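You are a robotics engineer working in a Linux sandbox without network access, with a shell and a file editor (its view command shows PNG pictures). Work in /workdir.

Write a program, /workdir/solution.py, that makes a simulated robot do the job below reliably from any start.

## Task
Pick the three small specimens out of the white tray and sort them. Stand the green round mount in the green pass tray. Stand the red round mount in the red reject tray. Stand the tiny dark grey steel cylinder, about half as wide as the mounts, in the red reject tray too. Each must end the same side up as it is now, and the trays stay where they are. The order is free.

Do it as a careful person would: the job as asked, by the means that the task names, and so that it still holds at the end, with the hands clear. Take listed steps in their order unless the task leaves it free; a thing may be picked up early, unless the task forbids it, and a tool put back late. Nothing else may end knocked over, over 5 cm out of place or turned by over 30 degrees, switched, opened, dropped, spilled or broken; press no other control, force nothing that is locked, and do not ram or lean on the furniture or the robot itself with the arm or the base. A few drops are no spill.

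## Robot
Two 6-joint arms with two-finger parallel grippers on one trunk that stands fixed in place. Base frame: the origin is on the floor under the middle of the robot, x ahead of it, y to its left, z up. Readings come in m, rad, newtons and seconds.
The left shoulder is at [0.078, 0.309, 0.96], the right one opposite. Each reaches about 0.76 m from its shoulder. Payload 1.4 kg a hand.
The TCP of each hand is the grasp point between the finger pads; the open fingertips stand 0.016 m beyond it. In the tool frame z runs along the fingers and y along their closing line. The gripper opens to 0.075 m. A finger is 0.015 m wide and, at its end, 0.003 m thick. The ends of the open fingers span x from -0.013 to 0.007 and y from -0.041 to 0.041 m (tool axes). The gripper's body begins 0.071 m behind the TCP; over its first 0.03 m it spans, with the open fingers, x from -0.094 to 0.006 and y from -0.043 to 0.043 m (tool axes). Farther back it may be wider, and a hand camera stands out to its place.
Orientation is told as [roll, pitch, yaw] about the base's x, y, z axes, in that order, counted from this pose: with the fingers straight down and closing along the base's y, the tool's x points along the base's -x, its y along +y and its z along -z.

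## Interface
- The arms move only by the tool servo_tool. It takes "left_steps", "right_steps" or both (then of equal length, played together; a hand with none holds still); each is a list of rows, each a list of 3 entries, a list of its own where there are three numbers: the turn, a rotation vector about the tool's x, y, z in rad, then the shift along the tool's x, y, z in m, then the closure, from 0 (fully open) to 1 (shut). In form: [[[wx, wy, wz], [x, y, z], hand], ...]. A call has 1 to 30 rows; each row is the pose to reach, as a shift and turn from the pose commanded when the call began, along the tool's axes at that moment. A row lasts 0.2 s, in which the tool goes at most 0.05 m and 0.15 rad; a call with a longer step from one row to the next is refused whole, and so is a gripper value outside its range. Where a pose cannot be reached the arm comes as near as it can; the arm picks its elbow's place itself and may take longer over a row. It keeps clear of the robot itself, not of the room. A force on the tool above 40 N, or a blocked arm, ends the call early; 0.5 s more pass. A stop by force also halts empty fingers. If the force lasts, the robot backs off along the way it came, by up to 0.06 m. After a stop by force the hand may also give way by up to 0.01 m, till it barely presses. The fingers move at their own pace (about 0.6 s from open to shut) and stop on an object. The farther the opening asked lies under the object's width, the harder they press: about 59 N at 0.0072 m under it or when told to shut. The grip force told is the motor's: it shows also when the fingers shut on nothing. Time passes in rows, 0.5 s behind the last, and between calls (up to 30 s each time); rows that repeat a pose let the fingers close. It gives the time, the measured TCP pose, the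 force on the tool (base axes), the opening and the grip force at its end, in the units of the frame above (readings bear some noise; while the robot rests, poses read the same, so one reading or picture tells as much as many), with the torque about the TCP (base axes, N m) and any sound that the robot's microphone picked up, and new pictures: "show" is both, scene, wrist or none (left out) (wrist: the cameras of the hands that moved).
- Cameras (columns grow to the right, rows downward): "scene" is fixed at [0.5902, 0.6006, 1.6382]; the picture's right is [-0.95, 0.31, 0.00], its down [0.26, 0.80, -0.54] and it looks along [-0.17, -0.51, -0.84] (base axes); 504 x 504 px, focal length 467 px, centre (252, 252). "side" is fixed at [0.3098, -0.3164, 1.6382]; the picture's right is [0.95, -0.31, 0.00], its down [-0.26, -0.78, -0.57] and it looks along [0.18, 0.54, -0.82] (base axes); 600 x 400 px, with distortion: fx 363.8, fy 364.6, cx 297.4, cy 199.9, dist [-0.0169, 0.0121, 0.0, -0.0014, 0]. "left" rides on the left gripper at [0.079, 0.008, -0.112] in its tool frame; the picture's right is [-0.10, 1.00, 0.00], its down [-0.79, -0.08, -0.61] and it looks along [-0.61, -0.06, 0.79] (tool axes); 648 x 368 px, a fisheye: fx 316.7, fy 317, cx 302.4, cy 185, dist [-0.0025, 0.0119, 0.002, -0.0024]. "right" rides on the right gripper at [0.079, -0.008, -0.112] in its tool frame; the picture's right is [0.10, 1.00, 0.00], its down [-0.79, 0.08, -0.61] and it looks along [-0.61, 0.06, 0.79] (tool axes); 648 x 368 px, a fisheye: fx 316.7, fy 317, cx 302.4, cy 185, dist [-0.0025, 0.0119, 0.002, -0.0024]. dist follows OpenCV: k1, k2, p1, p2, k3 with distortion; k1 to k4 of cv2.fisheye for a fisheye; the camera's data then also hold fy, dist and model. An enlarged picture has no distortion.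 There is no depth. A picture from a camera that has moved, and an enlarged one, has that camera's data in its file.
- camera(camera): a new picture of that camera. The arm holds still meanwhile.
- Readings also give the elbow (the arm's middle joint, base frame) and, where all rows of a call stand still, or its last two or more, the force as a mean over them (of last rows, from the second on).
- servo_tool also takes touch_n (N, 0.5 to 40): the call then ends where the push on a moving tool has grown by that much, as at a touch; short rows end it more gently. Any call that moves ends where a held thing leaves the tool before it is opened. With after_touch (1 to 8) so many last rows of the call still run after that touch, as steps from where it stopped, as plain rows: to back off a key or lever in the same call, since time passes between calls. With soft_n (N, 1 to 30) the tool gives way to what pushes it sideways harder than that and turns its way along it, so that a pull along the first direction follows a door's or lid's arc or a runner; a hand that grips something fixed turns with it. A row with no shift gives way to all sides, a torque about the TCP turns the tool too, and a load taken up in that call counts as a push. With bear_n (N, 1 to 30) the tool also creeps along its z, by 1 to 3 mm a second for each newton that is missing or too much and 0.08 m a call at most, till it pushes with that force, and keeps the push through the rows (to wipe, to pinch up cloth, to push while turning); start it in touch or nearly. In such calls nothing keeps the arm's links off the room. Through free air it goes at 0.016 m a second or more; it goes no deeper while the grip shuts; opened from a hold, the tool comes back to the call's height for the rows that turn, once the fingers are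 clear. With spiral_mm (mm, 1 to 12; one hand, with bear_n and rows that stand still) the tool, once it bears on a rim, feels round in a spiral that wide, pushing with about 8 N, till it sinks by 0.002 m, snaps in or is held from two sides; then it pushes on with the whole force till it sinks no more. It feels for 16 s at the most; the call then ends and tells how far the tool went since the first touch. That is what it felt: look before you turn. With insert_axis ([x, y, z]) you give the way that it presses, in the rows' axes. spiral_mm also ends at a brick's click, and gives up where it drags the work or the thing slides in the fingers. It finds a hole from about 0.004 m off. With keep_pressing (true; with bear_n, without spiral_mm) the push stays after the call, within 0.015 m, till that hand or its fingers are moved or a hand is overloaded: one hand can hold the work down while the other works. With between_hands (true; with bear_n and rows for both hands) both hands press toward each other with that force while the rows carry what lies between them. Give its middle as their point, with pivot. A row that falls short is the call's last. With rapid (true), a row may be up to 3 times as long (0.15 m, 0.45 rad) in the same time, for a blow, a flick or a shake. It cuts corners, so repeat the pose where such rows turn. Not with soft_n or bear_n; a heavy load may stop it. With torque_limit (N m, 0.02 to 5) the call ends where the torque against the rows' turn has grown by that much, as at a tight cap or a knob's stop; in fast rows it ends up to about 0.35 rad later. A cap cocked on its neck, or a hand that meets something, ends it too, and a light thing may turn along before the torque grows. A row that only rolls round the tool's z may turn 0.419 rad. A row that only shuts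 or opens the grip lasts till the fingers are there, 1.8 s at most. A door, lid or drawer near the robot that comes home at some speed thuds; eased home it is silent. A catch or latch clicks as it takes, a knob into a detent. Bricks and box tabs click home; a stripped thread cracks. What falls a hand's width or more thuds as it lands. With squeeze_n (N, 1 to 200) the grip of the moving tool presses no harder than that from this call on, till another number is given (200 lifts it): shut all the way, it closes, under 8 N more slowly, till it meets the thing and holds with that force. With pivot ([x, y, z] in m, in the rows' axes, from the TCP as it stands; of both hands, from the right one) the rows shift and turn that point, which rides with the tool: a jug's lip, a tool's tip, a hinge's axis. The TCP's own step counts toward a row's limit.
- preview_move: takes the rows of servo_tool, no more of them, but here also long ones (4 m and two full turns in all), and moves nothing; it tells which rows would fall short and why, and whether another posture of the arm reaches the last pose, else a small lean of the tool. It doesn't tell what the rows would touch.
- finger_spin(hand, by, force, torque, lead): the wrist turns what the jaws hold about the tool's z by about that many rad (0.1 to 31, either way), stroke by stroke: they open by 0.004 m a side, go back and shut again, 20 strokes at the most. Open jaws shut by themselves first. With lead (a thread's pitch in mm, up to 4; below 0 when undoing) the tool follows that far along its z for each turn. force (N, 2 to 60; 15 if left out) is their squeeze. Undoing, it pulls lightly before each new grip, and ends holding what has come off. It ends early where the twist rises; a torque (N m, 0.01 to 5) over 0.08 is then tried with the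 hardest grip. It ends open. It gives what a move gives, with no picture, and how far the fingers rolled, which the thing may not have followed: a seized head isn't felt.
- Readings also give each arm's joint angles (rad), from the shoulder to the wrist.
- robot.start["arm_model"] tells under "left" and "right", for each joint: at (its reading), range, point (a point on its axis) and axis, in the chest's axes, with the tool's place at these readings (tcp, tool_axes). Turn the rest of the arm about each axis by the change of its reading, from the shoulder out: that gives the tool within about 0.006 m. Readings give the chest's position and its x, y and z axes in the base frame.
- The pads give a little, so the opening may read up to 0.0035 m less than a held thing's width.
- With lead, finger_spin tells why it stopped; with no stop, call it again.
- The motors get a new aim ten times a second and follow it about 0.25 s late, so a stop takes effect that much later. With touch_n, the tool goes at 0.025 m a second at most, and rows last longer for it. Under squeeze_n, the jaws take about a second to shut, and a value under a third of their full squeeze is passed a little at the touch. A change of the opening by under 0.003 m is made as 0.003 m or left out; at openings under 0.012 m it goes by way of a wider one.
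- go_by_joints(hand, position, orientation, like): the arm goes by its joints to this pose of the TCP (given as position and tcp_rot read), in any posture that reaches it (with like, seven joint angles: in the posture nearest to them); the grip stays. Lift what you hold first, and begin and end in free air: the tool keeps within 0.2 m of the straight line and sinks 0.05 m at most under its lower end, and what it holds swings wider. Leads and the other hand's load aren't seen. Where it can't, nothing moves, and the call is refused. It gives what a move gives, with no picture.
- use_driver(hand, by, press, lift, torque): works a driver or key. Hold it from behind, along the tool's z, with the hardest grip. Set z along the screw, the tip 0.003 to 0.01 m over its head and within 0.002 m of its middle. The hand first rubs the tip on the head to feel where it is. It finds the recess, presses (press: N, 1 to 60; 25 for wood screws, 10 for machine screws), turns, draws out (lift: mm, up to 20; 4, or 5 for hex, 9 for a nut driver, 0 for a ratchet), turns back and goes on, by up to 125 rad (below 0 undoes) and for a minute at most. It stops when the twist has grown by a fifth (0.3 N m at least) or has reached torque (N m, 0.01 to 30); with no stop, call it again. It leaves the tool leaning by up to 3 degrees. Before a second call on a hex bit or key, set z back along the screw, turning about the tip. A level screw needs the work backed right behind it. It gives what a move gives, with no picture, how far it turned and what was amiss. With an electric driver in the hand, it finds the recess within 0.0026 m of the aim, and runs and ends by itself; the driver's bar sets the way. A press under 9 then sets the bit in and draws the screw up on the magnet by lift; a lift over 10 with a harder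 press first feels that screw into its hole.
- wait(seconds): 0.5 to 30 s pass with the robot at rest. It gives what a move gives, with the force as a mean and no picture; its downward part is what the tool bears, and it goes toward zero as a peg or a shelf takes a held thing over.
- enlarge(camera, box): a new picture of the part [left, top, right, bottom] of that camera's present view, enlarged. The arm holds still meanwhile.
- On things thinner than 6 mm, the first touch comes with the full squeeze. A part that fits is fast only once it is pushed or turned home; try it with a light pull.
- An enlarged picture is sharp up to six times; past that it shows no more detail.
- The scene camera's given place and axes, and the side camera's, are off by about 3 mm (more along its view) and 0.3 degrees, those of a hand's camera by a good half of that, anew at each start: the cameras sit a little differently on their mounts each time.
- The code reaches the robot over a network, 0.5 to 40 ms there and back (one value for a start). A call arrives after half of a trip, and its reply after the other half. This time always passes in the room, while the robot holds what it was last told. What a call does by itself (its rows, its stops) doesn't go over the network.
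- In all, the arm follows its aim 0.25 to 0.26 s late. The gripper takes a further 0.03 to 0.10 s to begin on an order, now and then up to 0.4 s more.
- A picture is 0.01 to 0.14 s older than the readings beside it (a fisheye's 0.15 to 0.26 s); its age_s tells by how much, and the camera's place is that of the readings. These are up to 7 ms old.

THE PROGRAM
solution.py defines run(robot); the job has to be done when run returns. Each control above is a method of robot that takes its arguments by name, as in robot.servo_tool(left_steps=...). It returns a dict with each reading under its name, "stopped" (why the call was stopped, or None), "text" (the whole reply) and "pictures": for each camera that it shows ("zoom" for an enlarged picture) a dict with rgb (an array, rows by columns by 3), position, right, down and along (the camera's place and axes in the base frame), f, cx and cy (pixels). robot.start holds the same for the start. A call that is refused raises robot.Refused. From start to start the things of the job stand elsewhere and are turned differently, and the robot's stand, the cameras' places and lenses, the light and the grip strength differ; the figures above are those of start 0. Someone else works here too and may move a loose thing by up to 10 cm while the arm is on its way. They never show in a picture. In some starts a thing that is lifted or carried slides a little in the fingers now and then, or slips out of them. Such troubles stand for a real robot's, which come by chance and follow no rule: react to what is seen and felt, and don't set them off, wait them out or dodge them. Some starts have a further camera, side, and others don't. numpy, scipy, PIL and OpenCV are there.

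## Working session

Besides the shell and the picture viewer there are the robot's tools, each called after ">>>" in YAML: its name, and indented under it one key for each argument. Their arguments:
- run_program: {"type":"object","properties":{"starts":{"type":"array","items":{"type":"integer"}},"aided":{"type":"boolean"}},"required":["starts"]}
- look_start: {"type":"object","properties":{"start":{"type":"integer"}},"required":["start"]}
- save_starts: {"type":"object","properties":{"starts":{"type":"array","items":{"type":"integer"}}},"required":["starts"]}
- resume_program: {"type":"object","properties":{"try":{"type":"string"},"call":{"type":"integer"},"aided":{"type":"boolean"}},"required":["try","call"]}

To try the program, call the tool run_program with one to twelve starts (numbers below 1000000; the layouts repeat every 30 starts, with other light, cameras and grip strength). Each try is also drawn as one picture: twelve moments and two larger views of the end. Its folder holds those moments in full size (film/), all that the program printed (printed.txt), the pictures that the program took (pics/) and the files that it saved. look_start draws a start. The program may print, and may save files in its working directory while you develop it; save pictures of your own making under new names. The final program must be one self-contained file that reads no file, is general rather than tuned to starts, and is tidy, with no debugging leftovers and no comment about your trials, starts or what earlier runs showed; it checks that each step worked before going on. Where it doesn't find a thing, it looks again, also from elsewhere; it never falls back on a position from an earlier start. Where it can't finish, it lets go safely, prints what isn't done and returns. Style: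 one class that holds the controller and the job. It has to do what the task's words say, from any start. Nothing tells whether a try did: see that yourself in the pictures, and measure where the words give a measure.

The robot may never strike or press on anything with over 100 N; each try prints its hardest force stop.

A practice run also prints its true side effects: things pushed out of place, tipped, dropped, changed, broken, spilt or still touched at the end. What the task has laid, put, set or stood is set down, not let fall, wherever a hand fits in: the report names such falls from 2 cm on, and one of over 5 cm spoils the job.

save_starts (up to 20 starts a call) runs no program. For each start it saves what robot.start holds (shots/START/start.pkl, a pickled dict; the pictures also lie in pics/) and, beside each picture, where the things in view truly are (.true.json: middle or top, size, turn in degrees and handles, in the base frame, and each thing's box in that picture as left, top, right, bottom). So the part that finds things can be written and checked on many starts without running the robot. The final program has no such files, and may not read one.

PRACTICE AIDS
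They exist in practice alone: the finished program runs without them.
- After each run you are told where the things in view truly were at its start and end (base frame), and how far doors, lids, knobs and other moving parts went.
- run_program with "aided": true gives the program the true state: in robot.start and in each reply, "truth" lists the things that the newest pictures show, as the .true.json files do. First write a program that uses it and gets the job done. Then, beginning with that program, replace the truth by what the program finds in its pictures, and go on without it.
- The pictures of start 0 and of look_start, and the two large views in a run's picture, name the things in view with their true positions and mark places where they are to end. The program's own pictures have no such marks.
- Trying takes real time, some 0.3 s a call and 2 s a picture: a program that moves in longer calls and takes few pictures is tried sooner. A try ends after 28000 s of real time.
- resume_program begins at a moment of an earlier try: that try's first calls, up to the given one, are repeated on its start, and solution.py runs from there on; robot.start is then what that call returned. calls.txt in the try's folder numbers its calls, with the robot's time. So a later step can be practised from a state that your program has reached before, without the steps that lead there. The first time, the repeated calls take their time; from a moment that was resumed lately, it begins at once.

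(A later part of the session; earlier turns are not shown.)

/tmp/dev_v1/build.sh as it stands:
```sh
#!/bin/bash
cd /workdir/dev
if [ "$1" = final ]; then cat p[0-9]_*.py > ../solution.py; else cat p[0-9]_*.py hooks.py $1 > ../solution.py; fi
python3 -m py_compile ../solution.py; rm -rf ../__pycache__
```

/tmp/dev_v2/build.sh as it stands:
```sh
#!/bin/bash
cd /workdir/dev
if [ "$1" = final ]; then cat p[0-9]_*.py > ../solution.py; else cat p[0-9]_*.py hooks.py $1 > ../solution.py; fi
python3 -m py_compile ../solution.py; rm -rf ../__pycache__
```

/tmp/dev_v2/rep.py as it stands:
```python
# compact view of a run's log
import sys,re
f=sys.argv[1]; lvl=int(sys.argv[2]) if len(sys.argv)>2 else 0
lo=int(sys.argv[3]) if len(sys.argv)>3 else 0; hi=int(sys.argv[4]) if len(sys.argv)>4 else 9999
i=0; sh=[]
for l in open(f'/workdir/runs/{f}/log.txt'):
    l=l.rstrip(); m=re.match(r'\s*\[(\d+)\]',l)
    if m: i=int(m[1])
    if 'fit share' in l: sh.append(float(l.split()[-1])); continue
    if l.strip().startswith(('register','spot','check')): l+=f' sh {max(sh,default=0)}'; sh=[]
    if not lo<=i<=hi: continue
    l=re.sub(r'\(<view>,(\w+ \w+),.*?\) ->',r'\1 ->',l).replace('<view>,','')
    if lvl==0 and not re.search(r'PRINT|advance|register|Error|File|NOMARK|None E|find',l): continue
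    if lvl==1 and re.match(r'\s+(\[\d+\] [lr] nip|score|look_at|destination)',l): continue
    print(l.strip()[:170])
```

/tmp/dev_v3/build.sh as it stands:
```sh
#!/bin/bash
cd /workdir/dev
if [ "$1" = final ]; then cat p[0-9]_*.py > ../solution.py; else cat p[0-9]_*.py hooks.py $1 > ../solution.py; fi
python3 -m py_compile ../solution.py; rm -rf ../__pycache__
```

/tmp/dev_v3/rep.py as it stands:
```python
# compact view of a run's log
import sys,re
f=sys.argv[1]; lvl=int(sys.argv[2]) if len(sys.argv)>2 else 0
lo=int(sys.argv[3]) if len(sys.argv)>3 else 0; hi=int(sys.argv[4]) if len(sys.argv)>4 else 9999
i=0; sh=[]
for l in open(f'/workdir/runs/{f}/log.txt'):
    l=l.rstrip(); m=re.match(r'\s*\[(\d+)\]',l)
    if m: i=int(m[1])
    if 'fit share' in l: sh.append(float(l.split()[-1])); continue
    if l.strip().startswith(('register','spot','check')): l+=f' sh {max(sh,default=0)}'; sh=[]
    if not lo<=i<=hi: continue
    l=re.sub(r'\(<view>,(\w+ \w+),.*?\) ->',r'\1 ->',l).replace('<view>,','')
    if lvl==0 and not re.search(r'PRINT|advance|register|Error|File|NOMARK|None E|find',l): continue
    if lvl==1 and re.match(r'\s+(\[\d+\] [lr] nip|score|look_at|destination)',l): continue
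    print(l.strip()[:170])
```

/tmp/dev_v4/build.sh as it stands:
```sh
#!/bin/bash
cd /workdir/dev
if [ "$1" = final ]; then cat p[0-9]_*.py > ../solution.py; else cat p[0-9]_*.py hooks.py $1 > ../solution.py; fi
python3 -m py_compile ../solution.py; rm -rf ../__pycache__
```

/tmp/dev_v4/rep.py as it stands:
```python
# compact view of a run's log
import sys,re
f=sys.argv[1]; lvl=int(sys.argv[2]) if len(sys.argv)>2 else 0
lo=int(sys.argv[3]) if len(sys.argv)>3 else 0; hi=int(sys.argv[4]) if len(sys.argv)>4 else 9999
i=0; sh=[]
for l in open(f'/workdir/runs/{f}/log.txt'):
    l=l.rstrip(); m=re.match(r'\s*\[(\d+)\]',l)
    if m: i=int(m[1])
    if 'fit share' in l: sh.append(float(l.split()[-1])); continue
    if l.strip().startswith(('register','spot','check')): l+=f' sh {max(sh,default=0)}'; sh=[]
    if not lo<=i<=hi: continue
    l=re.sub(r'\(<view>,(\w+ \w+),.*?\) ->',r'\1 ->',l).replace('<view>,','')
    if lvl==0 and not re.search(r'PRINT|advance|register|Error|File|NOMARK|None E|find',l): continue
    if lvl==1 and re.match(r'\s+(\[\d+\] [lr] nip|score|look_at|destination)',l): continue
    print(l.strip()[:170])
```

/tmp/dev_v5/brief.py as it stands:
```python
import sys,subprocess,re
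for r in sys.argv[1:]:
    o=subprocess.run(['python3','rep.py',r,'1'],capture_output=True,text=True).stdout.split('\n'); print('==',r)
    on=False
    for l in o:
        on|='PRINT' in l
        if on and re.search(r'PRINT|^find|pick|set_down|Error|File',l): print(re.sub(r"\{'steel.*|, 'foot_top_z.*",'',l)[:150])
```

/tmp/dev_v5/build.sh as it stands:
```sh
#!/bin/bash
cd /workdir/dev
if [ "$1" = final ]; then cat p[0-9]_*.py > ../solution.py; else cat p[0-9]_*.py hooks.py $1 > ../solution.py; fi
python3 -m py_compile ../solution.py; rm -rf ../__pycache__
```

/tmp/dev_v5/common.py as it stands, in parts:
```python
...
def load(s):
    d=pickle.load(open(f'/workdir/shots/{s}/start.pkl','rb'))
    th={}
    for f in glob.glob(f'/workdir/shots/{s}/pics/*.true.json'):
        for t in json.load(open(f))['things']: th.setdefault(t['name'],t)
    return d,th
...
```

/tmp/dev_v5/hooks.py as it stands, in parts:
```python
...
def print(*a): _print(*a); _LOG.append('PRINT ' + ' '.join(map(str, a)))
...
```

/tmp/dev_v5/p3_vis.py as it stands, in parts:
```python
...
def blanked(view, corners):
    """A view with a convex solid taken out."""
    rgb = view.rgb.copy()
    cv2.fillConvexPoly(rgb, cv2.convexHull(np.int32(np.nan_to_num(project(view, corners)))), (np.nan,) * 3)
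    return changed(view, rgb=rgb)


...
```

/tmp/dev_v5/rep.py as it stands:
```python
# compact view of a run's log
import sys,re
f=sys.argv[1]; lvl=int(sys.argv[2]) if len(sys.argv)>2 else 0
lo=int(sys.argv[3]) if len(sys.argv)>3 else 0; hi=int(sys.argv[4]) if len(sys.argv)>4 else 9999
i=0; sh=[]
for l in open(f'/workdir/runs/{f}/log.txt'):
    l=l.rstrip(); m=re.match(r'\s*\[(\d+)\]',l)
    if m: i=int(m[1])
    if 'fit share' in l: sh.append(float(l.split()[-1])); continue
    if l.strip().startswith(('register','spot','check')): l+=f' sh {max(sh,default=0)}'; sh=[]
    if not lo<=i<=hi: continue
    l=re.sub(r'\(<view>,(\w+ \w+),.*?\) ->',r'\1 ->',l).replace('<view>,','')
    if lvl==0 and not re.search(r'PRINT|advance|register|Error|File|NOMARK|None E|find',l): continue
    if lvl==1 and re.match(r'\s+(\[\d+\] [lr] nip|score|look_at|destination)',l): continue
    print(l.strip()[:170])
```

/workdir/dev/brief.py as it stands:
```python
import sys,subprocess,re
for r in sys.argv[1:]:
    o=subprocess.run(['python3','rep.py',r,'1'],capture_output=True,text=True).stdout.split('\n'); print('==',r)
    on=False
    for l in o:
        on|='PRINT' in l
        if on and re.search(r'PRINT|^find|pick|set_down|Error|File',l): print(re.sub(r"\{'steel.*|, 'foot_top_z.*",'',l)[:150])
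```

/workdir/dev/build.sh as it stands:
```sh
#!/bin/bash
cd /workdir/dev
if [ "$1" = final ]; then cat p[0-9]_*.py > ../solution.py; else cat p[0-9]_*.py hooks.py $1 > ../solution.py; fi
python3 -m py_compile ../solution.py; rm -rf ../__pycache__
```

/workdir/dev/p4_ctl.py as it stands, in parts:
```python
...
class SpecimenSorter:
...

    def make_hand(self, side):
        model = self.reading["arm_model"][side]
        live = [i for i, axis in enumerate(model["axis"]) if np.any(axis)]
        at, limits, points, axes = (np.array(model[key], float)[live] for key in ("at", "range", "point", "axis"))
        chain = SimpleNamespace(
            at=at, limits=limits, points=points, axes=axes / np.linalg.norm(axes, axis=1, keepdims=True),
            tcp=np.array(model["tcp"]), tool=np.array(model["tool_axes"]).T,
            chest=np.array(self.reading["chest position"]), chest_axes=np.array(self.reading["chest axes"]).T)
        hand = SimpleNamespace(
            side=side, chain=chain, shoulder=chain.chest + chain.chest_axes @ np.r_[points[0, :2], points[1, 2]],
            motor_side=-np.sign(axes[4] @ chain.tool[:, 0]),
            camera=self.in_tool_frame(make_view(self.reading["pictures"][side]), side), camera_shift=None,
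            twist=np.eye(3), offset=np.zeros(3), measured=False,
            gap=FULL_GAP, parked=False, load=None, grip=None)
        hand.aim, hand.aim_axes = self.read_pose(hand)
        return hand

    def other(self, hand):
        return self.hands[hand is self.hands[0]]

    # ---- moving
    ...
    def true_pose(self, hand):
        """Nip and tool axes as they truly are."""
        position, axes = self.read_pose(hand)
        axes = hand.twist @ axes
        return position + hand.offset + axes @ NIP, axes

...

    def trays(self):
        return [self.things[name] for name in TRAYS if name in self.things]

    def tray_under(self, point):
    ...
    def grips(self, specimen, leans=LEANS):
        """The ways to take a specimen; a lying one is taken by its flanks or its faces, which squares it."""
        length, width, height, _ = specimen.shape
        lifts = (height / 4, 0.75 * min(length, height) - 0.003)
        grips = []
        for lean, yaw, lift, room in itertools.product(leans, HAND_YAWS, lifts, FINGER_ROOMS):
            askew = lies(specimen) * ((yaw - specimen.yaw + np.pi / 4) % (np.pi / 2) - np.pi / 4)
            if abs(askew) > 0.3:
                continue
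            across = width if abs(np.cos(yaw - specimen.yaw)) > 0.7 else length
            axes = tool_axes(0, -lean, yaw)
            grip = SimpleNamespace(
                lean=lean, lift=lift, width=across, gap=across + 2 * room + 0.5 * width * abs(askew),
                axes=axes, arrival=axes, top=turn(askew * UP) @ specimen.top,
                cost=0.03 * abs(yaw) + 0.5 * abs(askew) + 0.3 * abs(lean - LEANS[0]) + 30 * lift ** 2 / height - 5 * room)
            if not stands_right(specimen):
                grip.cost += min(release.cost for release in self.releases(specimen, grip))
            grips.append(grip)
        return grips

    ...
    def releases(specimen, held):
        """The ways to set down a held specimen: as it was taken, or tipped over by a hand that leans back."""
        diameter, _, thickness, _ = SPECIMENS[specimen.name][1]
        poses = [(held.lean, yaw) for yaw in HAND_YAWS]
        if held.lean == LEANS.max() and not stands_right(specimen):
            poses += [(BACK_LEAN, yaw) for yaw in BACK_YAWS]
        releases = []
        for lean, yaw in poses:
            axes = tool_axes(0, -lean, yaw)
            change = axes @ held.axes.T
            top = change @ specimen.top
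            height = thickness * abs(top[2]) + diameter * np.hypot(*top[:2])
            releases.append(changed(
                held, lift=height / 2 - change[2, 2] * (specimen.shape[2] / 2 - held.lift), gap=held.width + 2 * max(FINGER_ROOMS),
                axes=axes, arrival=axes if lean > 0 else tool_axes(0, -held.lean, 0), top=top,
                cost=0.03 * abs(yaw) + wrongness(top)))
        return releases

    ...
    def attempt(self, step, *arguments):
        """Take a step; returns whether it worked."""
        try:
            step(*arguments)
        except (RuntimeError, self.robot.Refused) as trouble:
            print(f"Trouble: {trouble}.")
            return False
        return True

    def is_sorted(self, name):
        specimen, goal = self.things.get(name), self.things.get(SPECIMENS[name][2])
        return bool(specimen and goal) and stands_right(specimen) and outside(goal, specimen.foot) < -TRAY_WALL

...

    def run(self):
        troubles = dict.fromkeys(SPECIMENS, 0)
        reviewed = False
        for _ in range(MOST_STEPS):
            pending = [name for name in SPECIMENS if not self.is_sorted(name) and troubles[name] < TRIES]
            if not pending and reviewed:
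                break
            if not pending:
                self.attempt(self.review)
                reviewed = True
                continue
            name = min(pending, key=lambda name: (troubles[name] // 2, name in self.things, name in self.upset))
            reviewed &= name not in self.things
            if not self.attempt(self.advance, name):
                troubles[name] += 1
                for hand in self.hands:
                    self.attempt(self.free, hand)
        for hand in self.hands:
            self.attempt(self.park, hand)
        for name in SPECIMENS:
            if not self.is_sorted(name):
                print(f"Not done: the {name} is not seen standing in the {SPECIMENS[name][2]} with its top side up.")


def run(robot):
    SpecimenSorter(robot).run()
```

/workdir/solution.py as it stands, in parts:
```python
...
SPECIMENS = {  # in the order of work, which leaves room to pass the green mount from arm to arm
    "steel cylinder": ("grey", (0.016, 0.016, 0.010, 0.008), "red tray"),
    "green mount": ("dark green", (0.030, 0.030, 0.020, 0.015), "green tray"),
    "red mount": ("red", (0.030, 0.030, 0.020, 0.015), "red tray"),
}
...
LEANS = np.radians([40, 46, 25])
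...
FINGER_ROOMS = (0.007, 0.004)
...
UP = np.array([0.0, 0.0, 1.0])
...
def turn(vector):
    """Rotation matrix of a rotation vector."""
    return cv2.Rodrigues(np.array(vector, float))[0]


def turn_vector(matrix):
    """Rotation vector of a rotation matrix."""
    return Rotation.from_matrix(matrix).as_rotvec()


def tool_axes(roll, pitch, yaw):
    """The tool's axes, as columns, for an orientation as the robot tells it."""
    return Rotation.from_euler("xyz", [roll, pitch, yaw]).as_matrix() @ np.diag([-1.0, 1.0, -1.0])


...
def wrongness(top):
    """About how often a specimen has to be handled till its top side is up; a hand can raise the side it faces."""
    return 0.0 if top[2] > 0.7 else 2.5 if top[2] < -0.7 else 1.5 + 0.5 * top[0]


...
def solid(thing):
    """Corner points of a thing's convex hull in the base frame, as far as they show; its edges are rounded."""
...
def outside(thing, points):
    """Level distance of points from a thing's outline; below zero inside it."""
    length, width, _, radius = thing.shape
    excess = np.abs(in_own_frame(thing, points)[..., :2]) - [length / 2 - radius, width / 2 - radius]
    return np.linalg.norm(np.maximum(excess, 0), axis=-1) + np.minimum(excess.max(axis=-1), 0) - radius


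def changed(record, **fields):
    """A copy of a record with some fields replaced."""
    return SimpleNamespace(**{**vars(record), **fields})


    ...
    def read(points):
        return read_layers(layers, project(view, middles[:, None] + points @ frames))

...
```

```bash
cd /workdir/dev; python3 brief.py 017_start69 017_start63 017_start67 017_start62 017_start66| cut -c1-170; python3 - <<'E'
import pickle,glob
for f in sorted(glob.glob('../runs/017*/rec.pkl')):
    r=pickle.load(open(f,'rb')); last={}
    for i,(n,k,o) in enumerate(r):
        for th in (o.get('truth') or []) if isinstance(o,dict) else []:
            if any(w in th['name'] for w in ('resin','bolt')): last[th['name'][:6]]=th.get('tilt')
    print(f[8:20],last)
E
```

```text
== 017_start69
PRINT DROP red mount at [476.7, 182.3, 840.0]
PRINT Trouble: the red mount has left the fingers.
find (red mount) -> None <red mount [439.9, 81.4, 804.0] -15 TOP[ 0.97 -0.26  0.  ] 0.63 M+1>
PRINT TRUTH {'centre': [-0.061, -0.786, 0.01], 'yaw': -2.0, 'tilt': 180
PRINT Trouble: the red mount is not where it was.
find (red mount) -> None <red mount [438.0, 82.4, 804.0] 0 TOP[1. 0. 0.] 0.63 M+1>
PRINT TRUTH {'centre': [-0.061, -0.786, 0.01], 'yaw': -2.0, 'tilt': 180
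PRINT Trouble: the red mount is not where it was.
find (red mount) -> None <red mount [438.3, 82.5, 804.0] 0 TOP[1. 0. 0.] 0.61 M+1>
PRINT TRUTH {'centre': [-0.061, -0.786, 0.01], 'yaw': -2.0, 'tilt': 180
PRINT Trouble: the red mount is not where it was.
find (red mount) -> None <red mount [438.2, 82.5, 804.0] 0 TOP[1. 0. 0.] 0.62 M+1>
PRINT TRUTH {'centre': [-0.061, -0.786, 0.01], 'yaw': -2.0, 'tilt': 180
PRINT Trouble: the red mount is not where it was.
find (red mount) -> None <red mount [439.6, 82.3, 804.0] -15 TOP[ 0.97 -0.26  0.  ] 0.61 M+1>
PRINT TRUTH {'centre': [-0.061, -0.786, 0.01], 'yaw': -2.0, 'tilt': 180
PRINT Trouble: the red mount is not where it was.
find (steel cylinder) -> None <steel cylinder [487.7, 95.2, 804.0] 0  0.93 M+1>
PRINT TRUTH {'centre': [0.492, 0.099, 0.809], 'yaw': -180.0, 'tilt': 0
find (green mount) -> None <green mount [482.0, -110.0, 804.0] 0  0.84 M-1>
PRINT TRUTH {'centre': [0.487, -0.106, 0.814], 'yaw': -46.0, 'tilt': 0
PRINT Not done: the red mount is not seen standing in the red tray with its top side up.
== 017_start63
PRINT DROP red mount at [457.7, 25.7, 840.0]
PRINT Trouble: the red mount has left the fingers.
find (red mount) -> None <red mount [445.5, 67.3, 800.0] 0 TOP[-0. -0. -1.] 0.94 M+1>
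[137] t194.8 pick (L,red mount,<grip 46 -0 0.0050 0.044>)
[150] t209.3 set_down (L,[486.1, 183.3, 804.0],<grip 46 105 0.0158 0.044 BACK>)
find (red mount) -> None <red mount [484.0, 183.7, 804.0] -75 TOP[ 0.26 -0.97  0.  ] 0.93 M+1>
PRINT TRUTH {'centre': [0.486, 0.183, 0.819], 'yaw': -164.0, 'tilt': 90
[175] t255.1 pick (L,red mount,<grip 40 15 0.0075 0.034>)
[186] t271.2 set_down (L,[476.1, 183.3, 804.0],<grip 40 -75 0.0075 0.034>)
find (red mount) -> None <red mount [481.1, 178.7, 804.0] -165 TOP[-0.97 -0.26  0.  ] 0.89 M+1>
PRINT TRUTH {'centre': [0.483, 0.178, 0.819], 'yaw': 106.0, 'tilt': 90
[206] t302.0 pick (L,red mount,<grip 46 15 0.0075 0.044>)
[219] t316.3 set_down (L,[496.1, 183.3, 804.0],<grip 46 -120 0.0117 0.044 BACK>)
find (red mount) -> None <red mount [501.9, 183.1, 804.0] 0  0.92 M+1>
PRINT TRUTH {'centre': [0.504, 0.183, 0.814], 'yaw': -36.0, 'tilt': 0
[245] t361.2 pick (L,red mount,<grip 40 -0 0.0050 0.044>)
[258] t376.8 set_down (L,[501.2, -1.9, 804.0],<grip 40 -0 0.0050 0.044>)
find (steel cylinder) -> None <steel cylinder [461.3, -30.3, 804.0] 0  0.93 M+1>
PRINT TRUTH {'centre': [0.466, -0.034, 0.809], 'yaw': -179.0, 'tilt': 0
find (green mount) -> None <green mount [503.6, -281.2, 804.0] 0  0.72 M-1>
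PRINT TRUTH {'centre': [0.509, -0.287, 0.814], 'yaw': -47.0, 'tilt': 0
find (red mount) -> None <red mount [495.4, -2.2, 804.0] 0  0.83 M+1>
PRINT TRUTH {'centre': [0.5, -0.006, 0.814], 'yaw': -36.0, 'tilt': 0
== 017_start67
PRINT DROP green mount at [416.2, -143.4, 840.0]
PRINT Trouble: the green mount has left the fingers.
find (green mount) -> None <green mount [410.0, -104.8, 800.0] 0 TOP[-0. -0. -1.] 0.84 M-1>
PRINT TRUTH {'centre': [0.409, -0.104, 0.81], 'yaw': -169.0, 'tilt': 180
[71] t101.6 pick (L,red mount,<grip 40 -0 0.0050 0.044>)
[86] t120.7 set_down (L,[454.6, -18.2, 804.0],<grip 40 -0 0.0050 0.044>)
[104] t145.5 pick (L,green mount,<grip 46 -0 0.0050 0.044>)
[119] t165.8 set_down (L,[440.7, 284.6, 804.0],<grip 46 -105 0.0158 0.044 BACK>)
find (green mount) -> None <green mount [445.1, 283.4, 804.0] 75 TOP[0.26 0.97 0.  ] 0.92 M-1>
PRINT TRUTH {'centre': [0.444, 0.283, 0.819], 'yaw': 164.0, 'tilt': 90
[143] t208.6 pick (L,green mount,<grip 40 -15 0.0075 0.034>)
[154] t224.7 set_down (L,[430.7, 284.6, 804.0],<grip 40 75 0.0075 0.034>)
find (green mount) -> None <green mount [433.5, 283.6, 804.0] 165 TOP[-0.97  0.26  0.  ] 0.89 M+1>
PRINT TRUTH {'centre': [0.432, 0.283, 0.819], 'yaw': -105.0, 'tilt': 90
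[174] t254.2 pick (L,green mount,<grip 46 -15 0.0075 0.044>)
[186] t267.9 set_down (L,[450.7, 284.6, 804.0],<grip 46 -120 0.0117 0.044 BACK>)
find (green mount) -> None <green mount [451.9, 288.4, 804.0] 0  0.93 M-1>
PRINT TRUTH {'centre': [0.451, 0.286, 0.814], 'yaw': -131.0, 'tilt': 0
[213] t312.7 pick (L,green mount,<grip 46 -0 0.0050 0.044>)
[227] t332.3 set_down (L,[435.3, -188.4, 804.0],<grip 46 -45 0.0050 0.044>)
find (steel cylinder) -> None <steel cylinder [417.8, 7.5, 804.0] 0  0.89 M+1>
PRINT TRUTH {'centre': [0.418, 0.006, 0.809], 'yaw': 180.0, 'tilt': 0
find (green mount) -> None <green mount [431.7, -191.6, 804.0] 0  0.78 M-1>
PRINT TRUTH {'centre': [0.432, -0.193, 0.814], 'yaw': -175.0, 'tilt': 0
find (red mount) -> None <red mount [454.4, -24.0, 804.0] 0  0.73 M+1>
PRINT TRUTH {'centre': [0.452, -0.024, 0.814], 'yaw': -101.0, 'tilt': 0
== 017_start62
PRINT DROP steel cylinder at [419.7, -67.4, 837.5]
PRINT Trouble: the steel cylinder has left the fingers.
find (steel cylinder) -> None <steel cylinder [404.3, -48.1, 800.0] 0  0.84 M+1>
PRINT TRUTH {'centre': [0.401, -0.049, 0.805], 'yaw': -162.0, 'tilt': 0
[40] t74.6 pick (R,green mount,<grip 40 60 0.0050 0.038>)
[55] t95.8 set_down (R,[506.8, -361.9, 804.0],<grip 40 15 0.0050 0.044>)
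[73] t120.4 pick (R,red mount,<grip 40 -0 0.0050 0.044>)
[89] t139.6 set_down (R,[418.5, -147.3, 804.0],<grip 40 -0 0.0050 0.044>)
[107] t161.3 pick (R,steel cylinder,<grip 40 -30 0.0025 0.030>)
[120] t176.9 set_down (R,[458.5, -107.3, 804.0],<grip 40 15 0.0025 0.030>)
find (steel cylinder) -> None <steel cylinder [463.6, -103.5, 804.0] 0  0.92 M+1>
PRINT TRUTH {'centre': [0.461, -0.104, 0.809], 'yaw': -118.0, 'tilt': 0
find (green mount) -> None <green mount [510.6, -360.8, 804.0] 0  0.70 M-1>
PRINT TRUTH {'centre': [0.507, -0.364, 0.814], 'yaw': -109.0, 'tilt': 0
find (red mount) -> None <red mount [423.0, -140.8, 804.0] 0  0.78 M+1>
PRINT TRUTH {'centre': [0.42, -0.144, 0.814], 'yaw': -101.0, 'tilt': 0
== 017_start66
PRINT DROP red mount at [410.5, 33.2, 840.0]
PRINT Trouble: the red mount has left the fingers.
find (red mount) -> None <red mount [412.1, 59.7, 800.0] 0  0.90 M+1>
PRINT TRUTH {'centre': [0.416, 0.056, 0.81], 'yaw': -102.0, 'tilt': 0
[110] t166.7 pick (R,red mount,<grip 40 90 0.0050 0.044>)
[122] t184.2 set_down (R,[413.4, -72.2, 804.0],<grip 40 -0 0.0050 0.044>)
find (steel cylinder) -> None <steel cylinder [402.8, -25.5, 804.0] 0  0.89 M+1>
PRINT TRUTH {'centre': [0.407, -0.029, 0.809], 'yaw': 180.0, 'tilt': 0
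find (green mount) -> None <green mount [486.2, -304.5, 804.0] 0  0.73 M-1>
PRINT TRUTH {'centre': [0.491, -0.308, 0.814], 'yaw': -124.0, 'tilt': 0
find (red mount) -> None <red mount [419.7, -64.8, 804.0] 0  0.88 M+1>
PRINT TRUTH {'centre': [0.424, -0.069, 0.814], 'yaw': 169.0, 'tilt': 0
017_start60/ {'etched': 0, 'polish': 0, 'bolt s': 0}
017_start62/ {'etched': 0, 'polish': 0, 'bolt s': 0}
017_start63/ {'etched': 0, 'polish': 0, 'bolt s': 0}
017_start66/ {'etched': 0, 'polish': 0, 'bolt s': 0}
017_start67/ {'etched': 0, 'polish': 0, 'bolt s': 0}
017_start69/ {'etched': 0, 'polish': 180, 'bolt s': 0}
```

```bash
cd /workdir/dev; ./build.sh final; awk 'length>120{print FILENAME":"FNR": "$0}' p[1-4]_*.py; python3 -m pyflakes ../solution.py 2>&1 | head; python3 - <<'E'
import ast,re
s=open('../solution.py').read(); t=ast.parse(s)
names=[n.id for a in t.body if isinstance(a,ast.Assign) for n in a.targets]+[f.name for f in ast.walk(t) if isinstance(f,ast.FunctionDef)]
print('unused',[n for n in names if len(re.findall(r'\b'+n+r'\b',s))<2])
print('nodoc',[f.name for f in ast.walk(t) if isinstance(f,ast.FunctionDef) and not ast.get_docstring(f)])
print(len(s.split('\n')))
E
```

```text
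p3_vis.py:148:     (core, core_like), (inner, _), (outer, _), (around, _) = (read(scale * outline) for scale in (0.84, 0.94, 1.06, 1.16))
p3_vis.py:149:     edges = np.tanh(np.linalg.norm(core - around, axis=-1) / 0.5) + np.tanh(np.linalg.norm(inner - outer, axis=-1) / 0.3)
p3_vis.py:271:         strength = np.linalg.norm(colours[:, 4:] - colours[:, :-4], axis=-1) + 0.4 * np.clip(like[:, :-4] - like[:, 4:], -1, 1)
p3_vis.py:276:         shares = sum(np.interp(offset, ticks[2:-2], line, 0, 0) for offset, line in zip(np.nan_to_num(offsets.T), strength))
p3_vis.py:277:         shares = shares / max(counts.sum(), 32) - 0.015 * ((specimen.foot[2] + size * steps[:, 2] - height) / spread) ** 2
p3_vis.py:324:             fits.append((share, level @ tilt, changed(tray, foot=foot, yaw=guess.yaw + turn_vector(level @ rotation)[2])))
p4_ctl.py:220:             view = blanked(view, self.true_pose(hand)[0] + 1.3 * (solid(hand.load) - hand.load.foot - hand.grip.lift * UP))
p4_ctl.py:257:                 to_axis = np.sum((thing.foot - points)[..., :2] * rays[..., :2], axis=-1) / np.sum(rays[..., :2] ** 2, axis=-1)
p4_ctl.py:470:                 cost=0.03 * abs(yaw) + 0.5 * abs(askew) + 0.3 * abs(lean - LEANS[0]) + 30 * lift ** 2 / height - 5 * room)
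p4_ctl.py:490:                 held, lift=height / 2 - change[2, 2] * (specimen.shape[2] / 2 - held.lift), gap=held.width + 2 * max(FINGER_ROOMS),
p4_ctl.py:655:                 inside = [name for name in SPECIMENS if name in self.things and outside(tray, self.things[name].foot) < 0]
python3.13: No module named pyflakes
unused ['__init__']
nodoc ['run', 'read', 'moved', 'usable', '__init__', 'make_hand', 'other', 'trays', 'is_sorted', 'run', 'misses', 'best']
1315
```

```bash
cd /workdir/dev; python3 - <<'E'
def edit(f,pairs):
    p=open(f).read()
    for a,b in pairs:
        assert p.count(a)==1,(f,a,p.count(a))
        p=p.replace(a,b)
    open(f,'w').write(p)
edit('p3_vis.py',[
("""    (core, core_like), (inner, _), (outer, _), (around, _) = (read(scale * outline) for scale in (0.84, 0.94, 1.06, 1.16))
    edges = np.tanh(np.linalg.norm(core - around, axis=-1) / 0.5) + np.tanh(np.linalg.norm(inner - outer, axis=-1) / 0.3)
""","""    core, core_like = read(0.84 * outline)
    inner, outer, around = (read(scale * outline)[0] for scale in (0.94, 1.06, 1.16))
    edges = (np.tanh(np.linalg.norm(core - around, axis=-1) / 0.5)
             + np.tanh(np.linalg.norm(inner - outer, axis=-1) / 0.3))
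"""),
("""        strength = np.linalg.norm(colours[:, 4:] - colours[:, :-4], axis=-1) + 0.4 * np.clip(like[:, :-4] - like[:, 4:], -1, 1)
""","""        strength = (np.linalg.norm(colours[:, 4:] - colours[:, :-4], axis=-1)
                    + 0.4 * np.clip(like[:, :-4] - like[:, 4:], -1, 1))
"""),
("""        shares = sum(np.interp(offset, ticks[2:-2], line, 0, 0) for offset, line in zip(np.nan_to_num(offsets.T), strength))
        shares = shares / max(counts.sum(), 32) - 0.015 * ((specimen.foot[2] + size * steps[:, 2] - height) / spread) ** 2
""","""        matches = sum(np.interp(offset, ticks[2:-2], line, 0, 0)
                      for offset, line in zip(np.nan_to_num(offsets.T), strength))
        rises = specimen.foot[2] + size * steps[:, 2] - height
        shares = matches / max(counts.sum(), 32) - 0.015 * (rises / spread) ** 2
"""),
("""            fits.append((share, level @ tilt, changed(tray, foot=foot, yaw=guess.yaw + turn_vector(level @ rotation)[2])))
""","""            yaw = guess.yaw + turn_vector(level @ rotation)[2]
            fits.append((share, level @ tilt, changed(tray, foot=foot, yaw=yaw)))
"""),
])
edit('p4_ctl.py',[
("""            view = blanked(view, self.true_pose(hand)[0] + 1.3 * (solid(hand.load) - hand.load.foot - hand.grip.lift * UP))
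""","""            load = solid(hand.load) - hand.load.foot - hand.grip.lift * UP
            view = blanked(view, self.true_pose(hand)[0] + 1.3 * load)
"""),
("""                to_axis = np.sum((thing.foot - points)[..., :2] * rays[..., :2], axis=-1) / np.sum(rays[..., :2] ** 2, axis=-1)
""","""                level = rays * [1, 1, 0]
                to_axis = np.sum((thing.foot - points) * level, axis=-1) / np.sum(level ** 2, axis=-1)
"""),
("""            grip = SimpleNamespace(
                lean=lean, lift=lift, width=across, gap=across + 2 * room + 0.5 * width * abs(askew),
                axes=axes, arrival=axes, top=turn(askew * UP) @ specimen.top,
                cost=0.03 * abs(yaw) + 0.5 * abs(askew) + 0.3 * abs(lean - LEANS[0]) + 30 * lift ** 2 / height - 5 * room)
""","""            cost = 0.03 * abs(yaw) + 0.5 * abs(askew) + 0.3 * abs(lean - LEANS[0]) + 30 * lift ** 2 / height - 5 * room
            grip = SimpleNamespace(
                lean=lean, lift=lift, width=across, gap=across + 2 * room + 0.5 * width * abs(askew),
                axes=axes, arrival=axes, top=turn(askew * UP) @ specimen.top, cost=cost)
"""),
("""            releases.append(changed(
                held, lift=height / 2 - change[2, 2] * (specimen.shape[2] / 2 - held.lift), gap=held.width + 2 * max(FINGER_ROOMS),
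                axes=axes, arrival=axes if lean > 0 else tool_axes(0, -held.lean, 0), top=top,
                cost=0.03 * abs(yaw) + wrongness(top)))
""","""            lift = height / 2 - change[2, 2] * (specimen.shape[2] / 2 - held.lift)
            arrival = axes if lean > 0 else tool_axes(0, -held.lean, 0)
            releases.append(changed(held, lift=lift, gap=held.width + 2 * max(FINGER_ROOMS), axes=axes,
                                    arrival=arrival, top=top, cost=0.03 * abs(yaw) + wrongness(top)))
"""),
("""                inside = [name for name in SPECIMENS if name in self.things and outside(tray, self.things[name].foot) < 0]
""","""                inside = [name for name, thing in self.things.items()
                          if name in SPECIMENS and outside(tray, thing.foot) < 0]
"""),
("""    def make_hand(self, side):
""",'''    def make_hand(self, side):
        """The record of an arm: its joints, its camera, and what is known of its hand."""
'''),
("""    def other(self, hand):
""",'''    def other(self, hand):
        """The hand on the other side."""
'''),
("""    def trays(self):
""",'''    def trays(self):
        """The trays whose places are known."""
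'''),
("""    def is_sorted(self, name):
""",'''    def is_sorted(self, name):
        """Whether a specimen was last seen standing in its tray, top side up."""
'''),
("""    def run(self):
""",'''    def run(self):
        """Sort all specimens, check the result with the hands clear, and tell what is not done."""
'''),
("""        except (RuntimeError, self.robot.Refused) as trouble:""","""        except (RuntimeError, ValueError, self.robot.Refused) as trouble:"""),
("""def run(robot):
""",'''def run(robot):
    """Do the job."""
'''),
('''        """The ways to take a specimen; a lying one is taken by its flanks or its faces, which squares it."""
''','''        """The ways to take a specimen; a lying one is taken by its flanks or its faces, which squares it.

        A grip holds the nip's height over the specimen's foot (lift), the opening before and in the
        grasp (gap, width), the tool's axes there and on the way (axes, arrival), and where the
        specimen's top side then looks.
        """
'''),
])
E
./build.sh final; awk 'length>120{print FILENAME":"FNR": "$0}' p[1-4]_*.py; grep -n -i -E "\b(start[s ]|trial|tried|earlier|debug|TODO|practice)" ../solution.py | cut -c1-140; for i in 1; do python3 t17.py | tail -5; done
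```

```text
469:        def misses(trial):
470:            return np.nan_to_num(np.sum((project(view, moved(trial, points)) - edges) * normals, axis=1))
845:            starts = [foot + rise * UP]
847:                starts.append(self.things[name].foot)
848:            for start in starts:
1154:            start = self.choose(hand, specimen, [(0.04 * hand.parked, specimen.foot)], self.grips(specimen, [lean]))
1155:            end = start and start.cost < least and self.destination(hand, specimen, start.grip)
15 sL40:-0/303>-0/371r gL40:-45/379>-15/474g rL40:-0/352>-0/409r 0.3s
16 sL40:-0/255>-0/306r gL40:-45/331>-30/465g rL40:-0/302>-0/310r 0.3s
17 sL40:-0/379>-0/433r gL46:-0/322>-45/484g rL40:-0/409>-0/471r 0.5s
18 sL40:-0/304>-0/343r gL40:-45/368>-0/472g rL40:-0/350>-0/366r 0.2s
19 sL40:-0/305>-0/329r gL40:-45/399>-0/414g rL40:-0/359>-0/353r 0.2s
```

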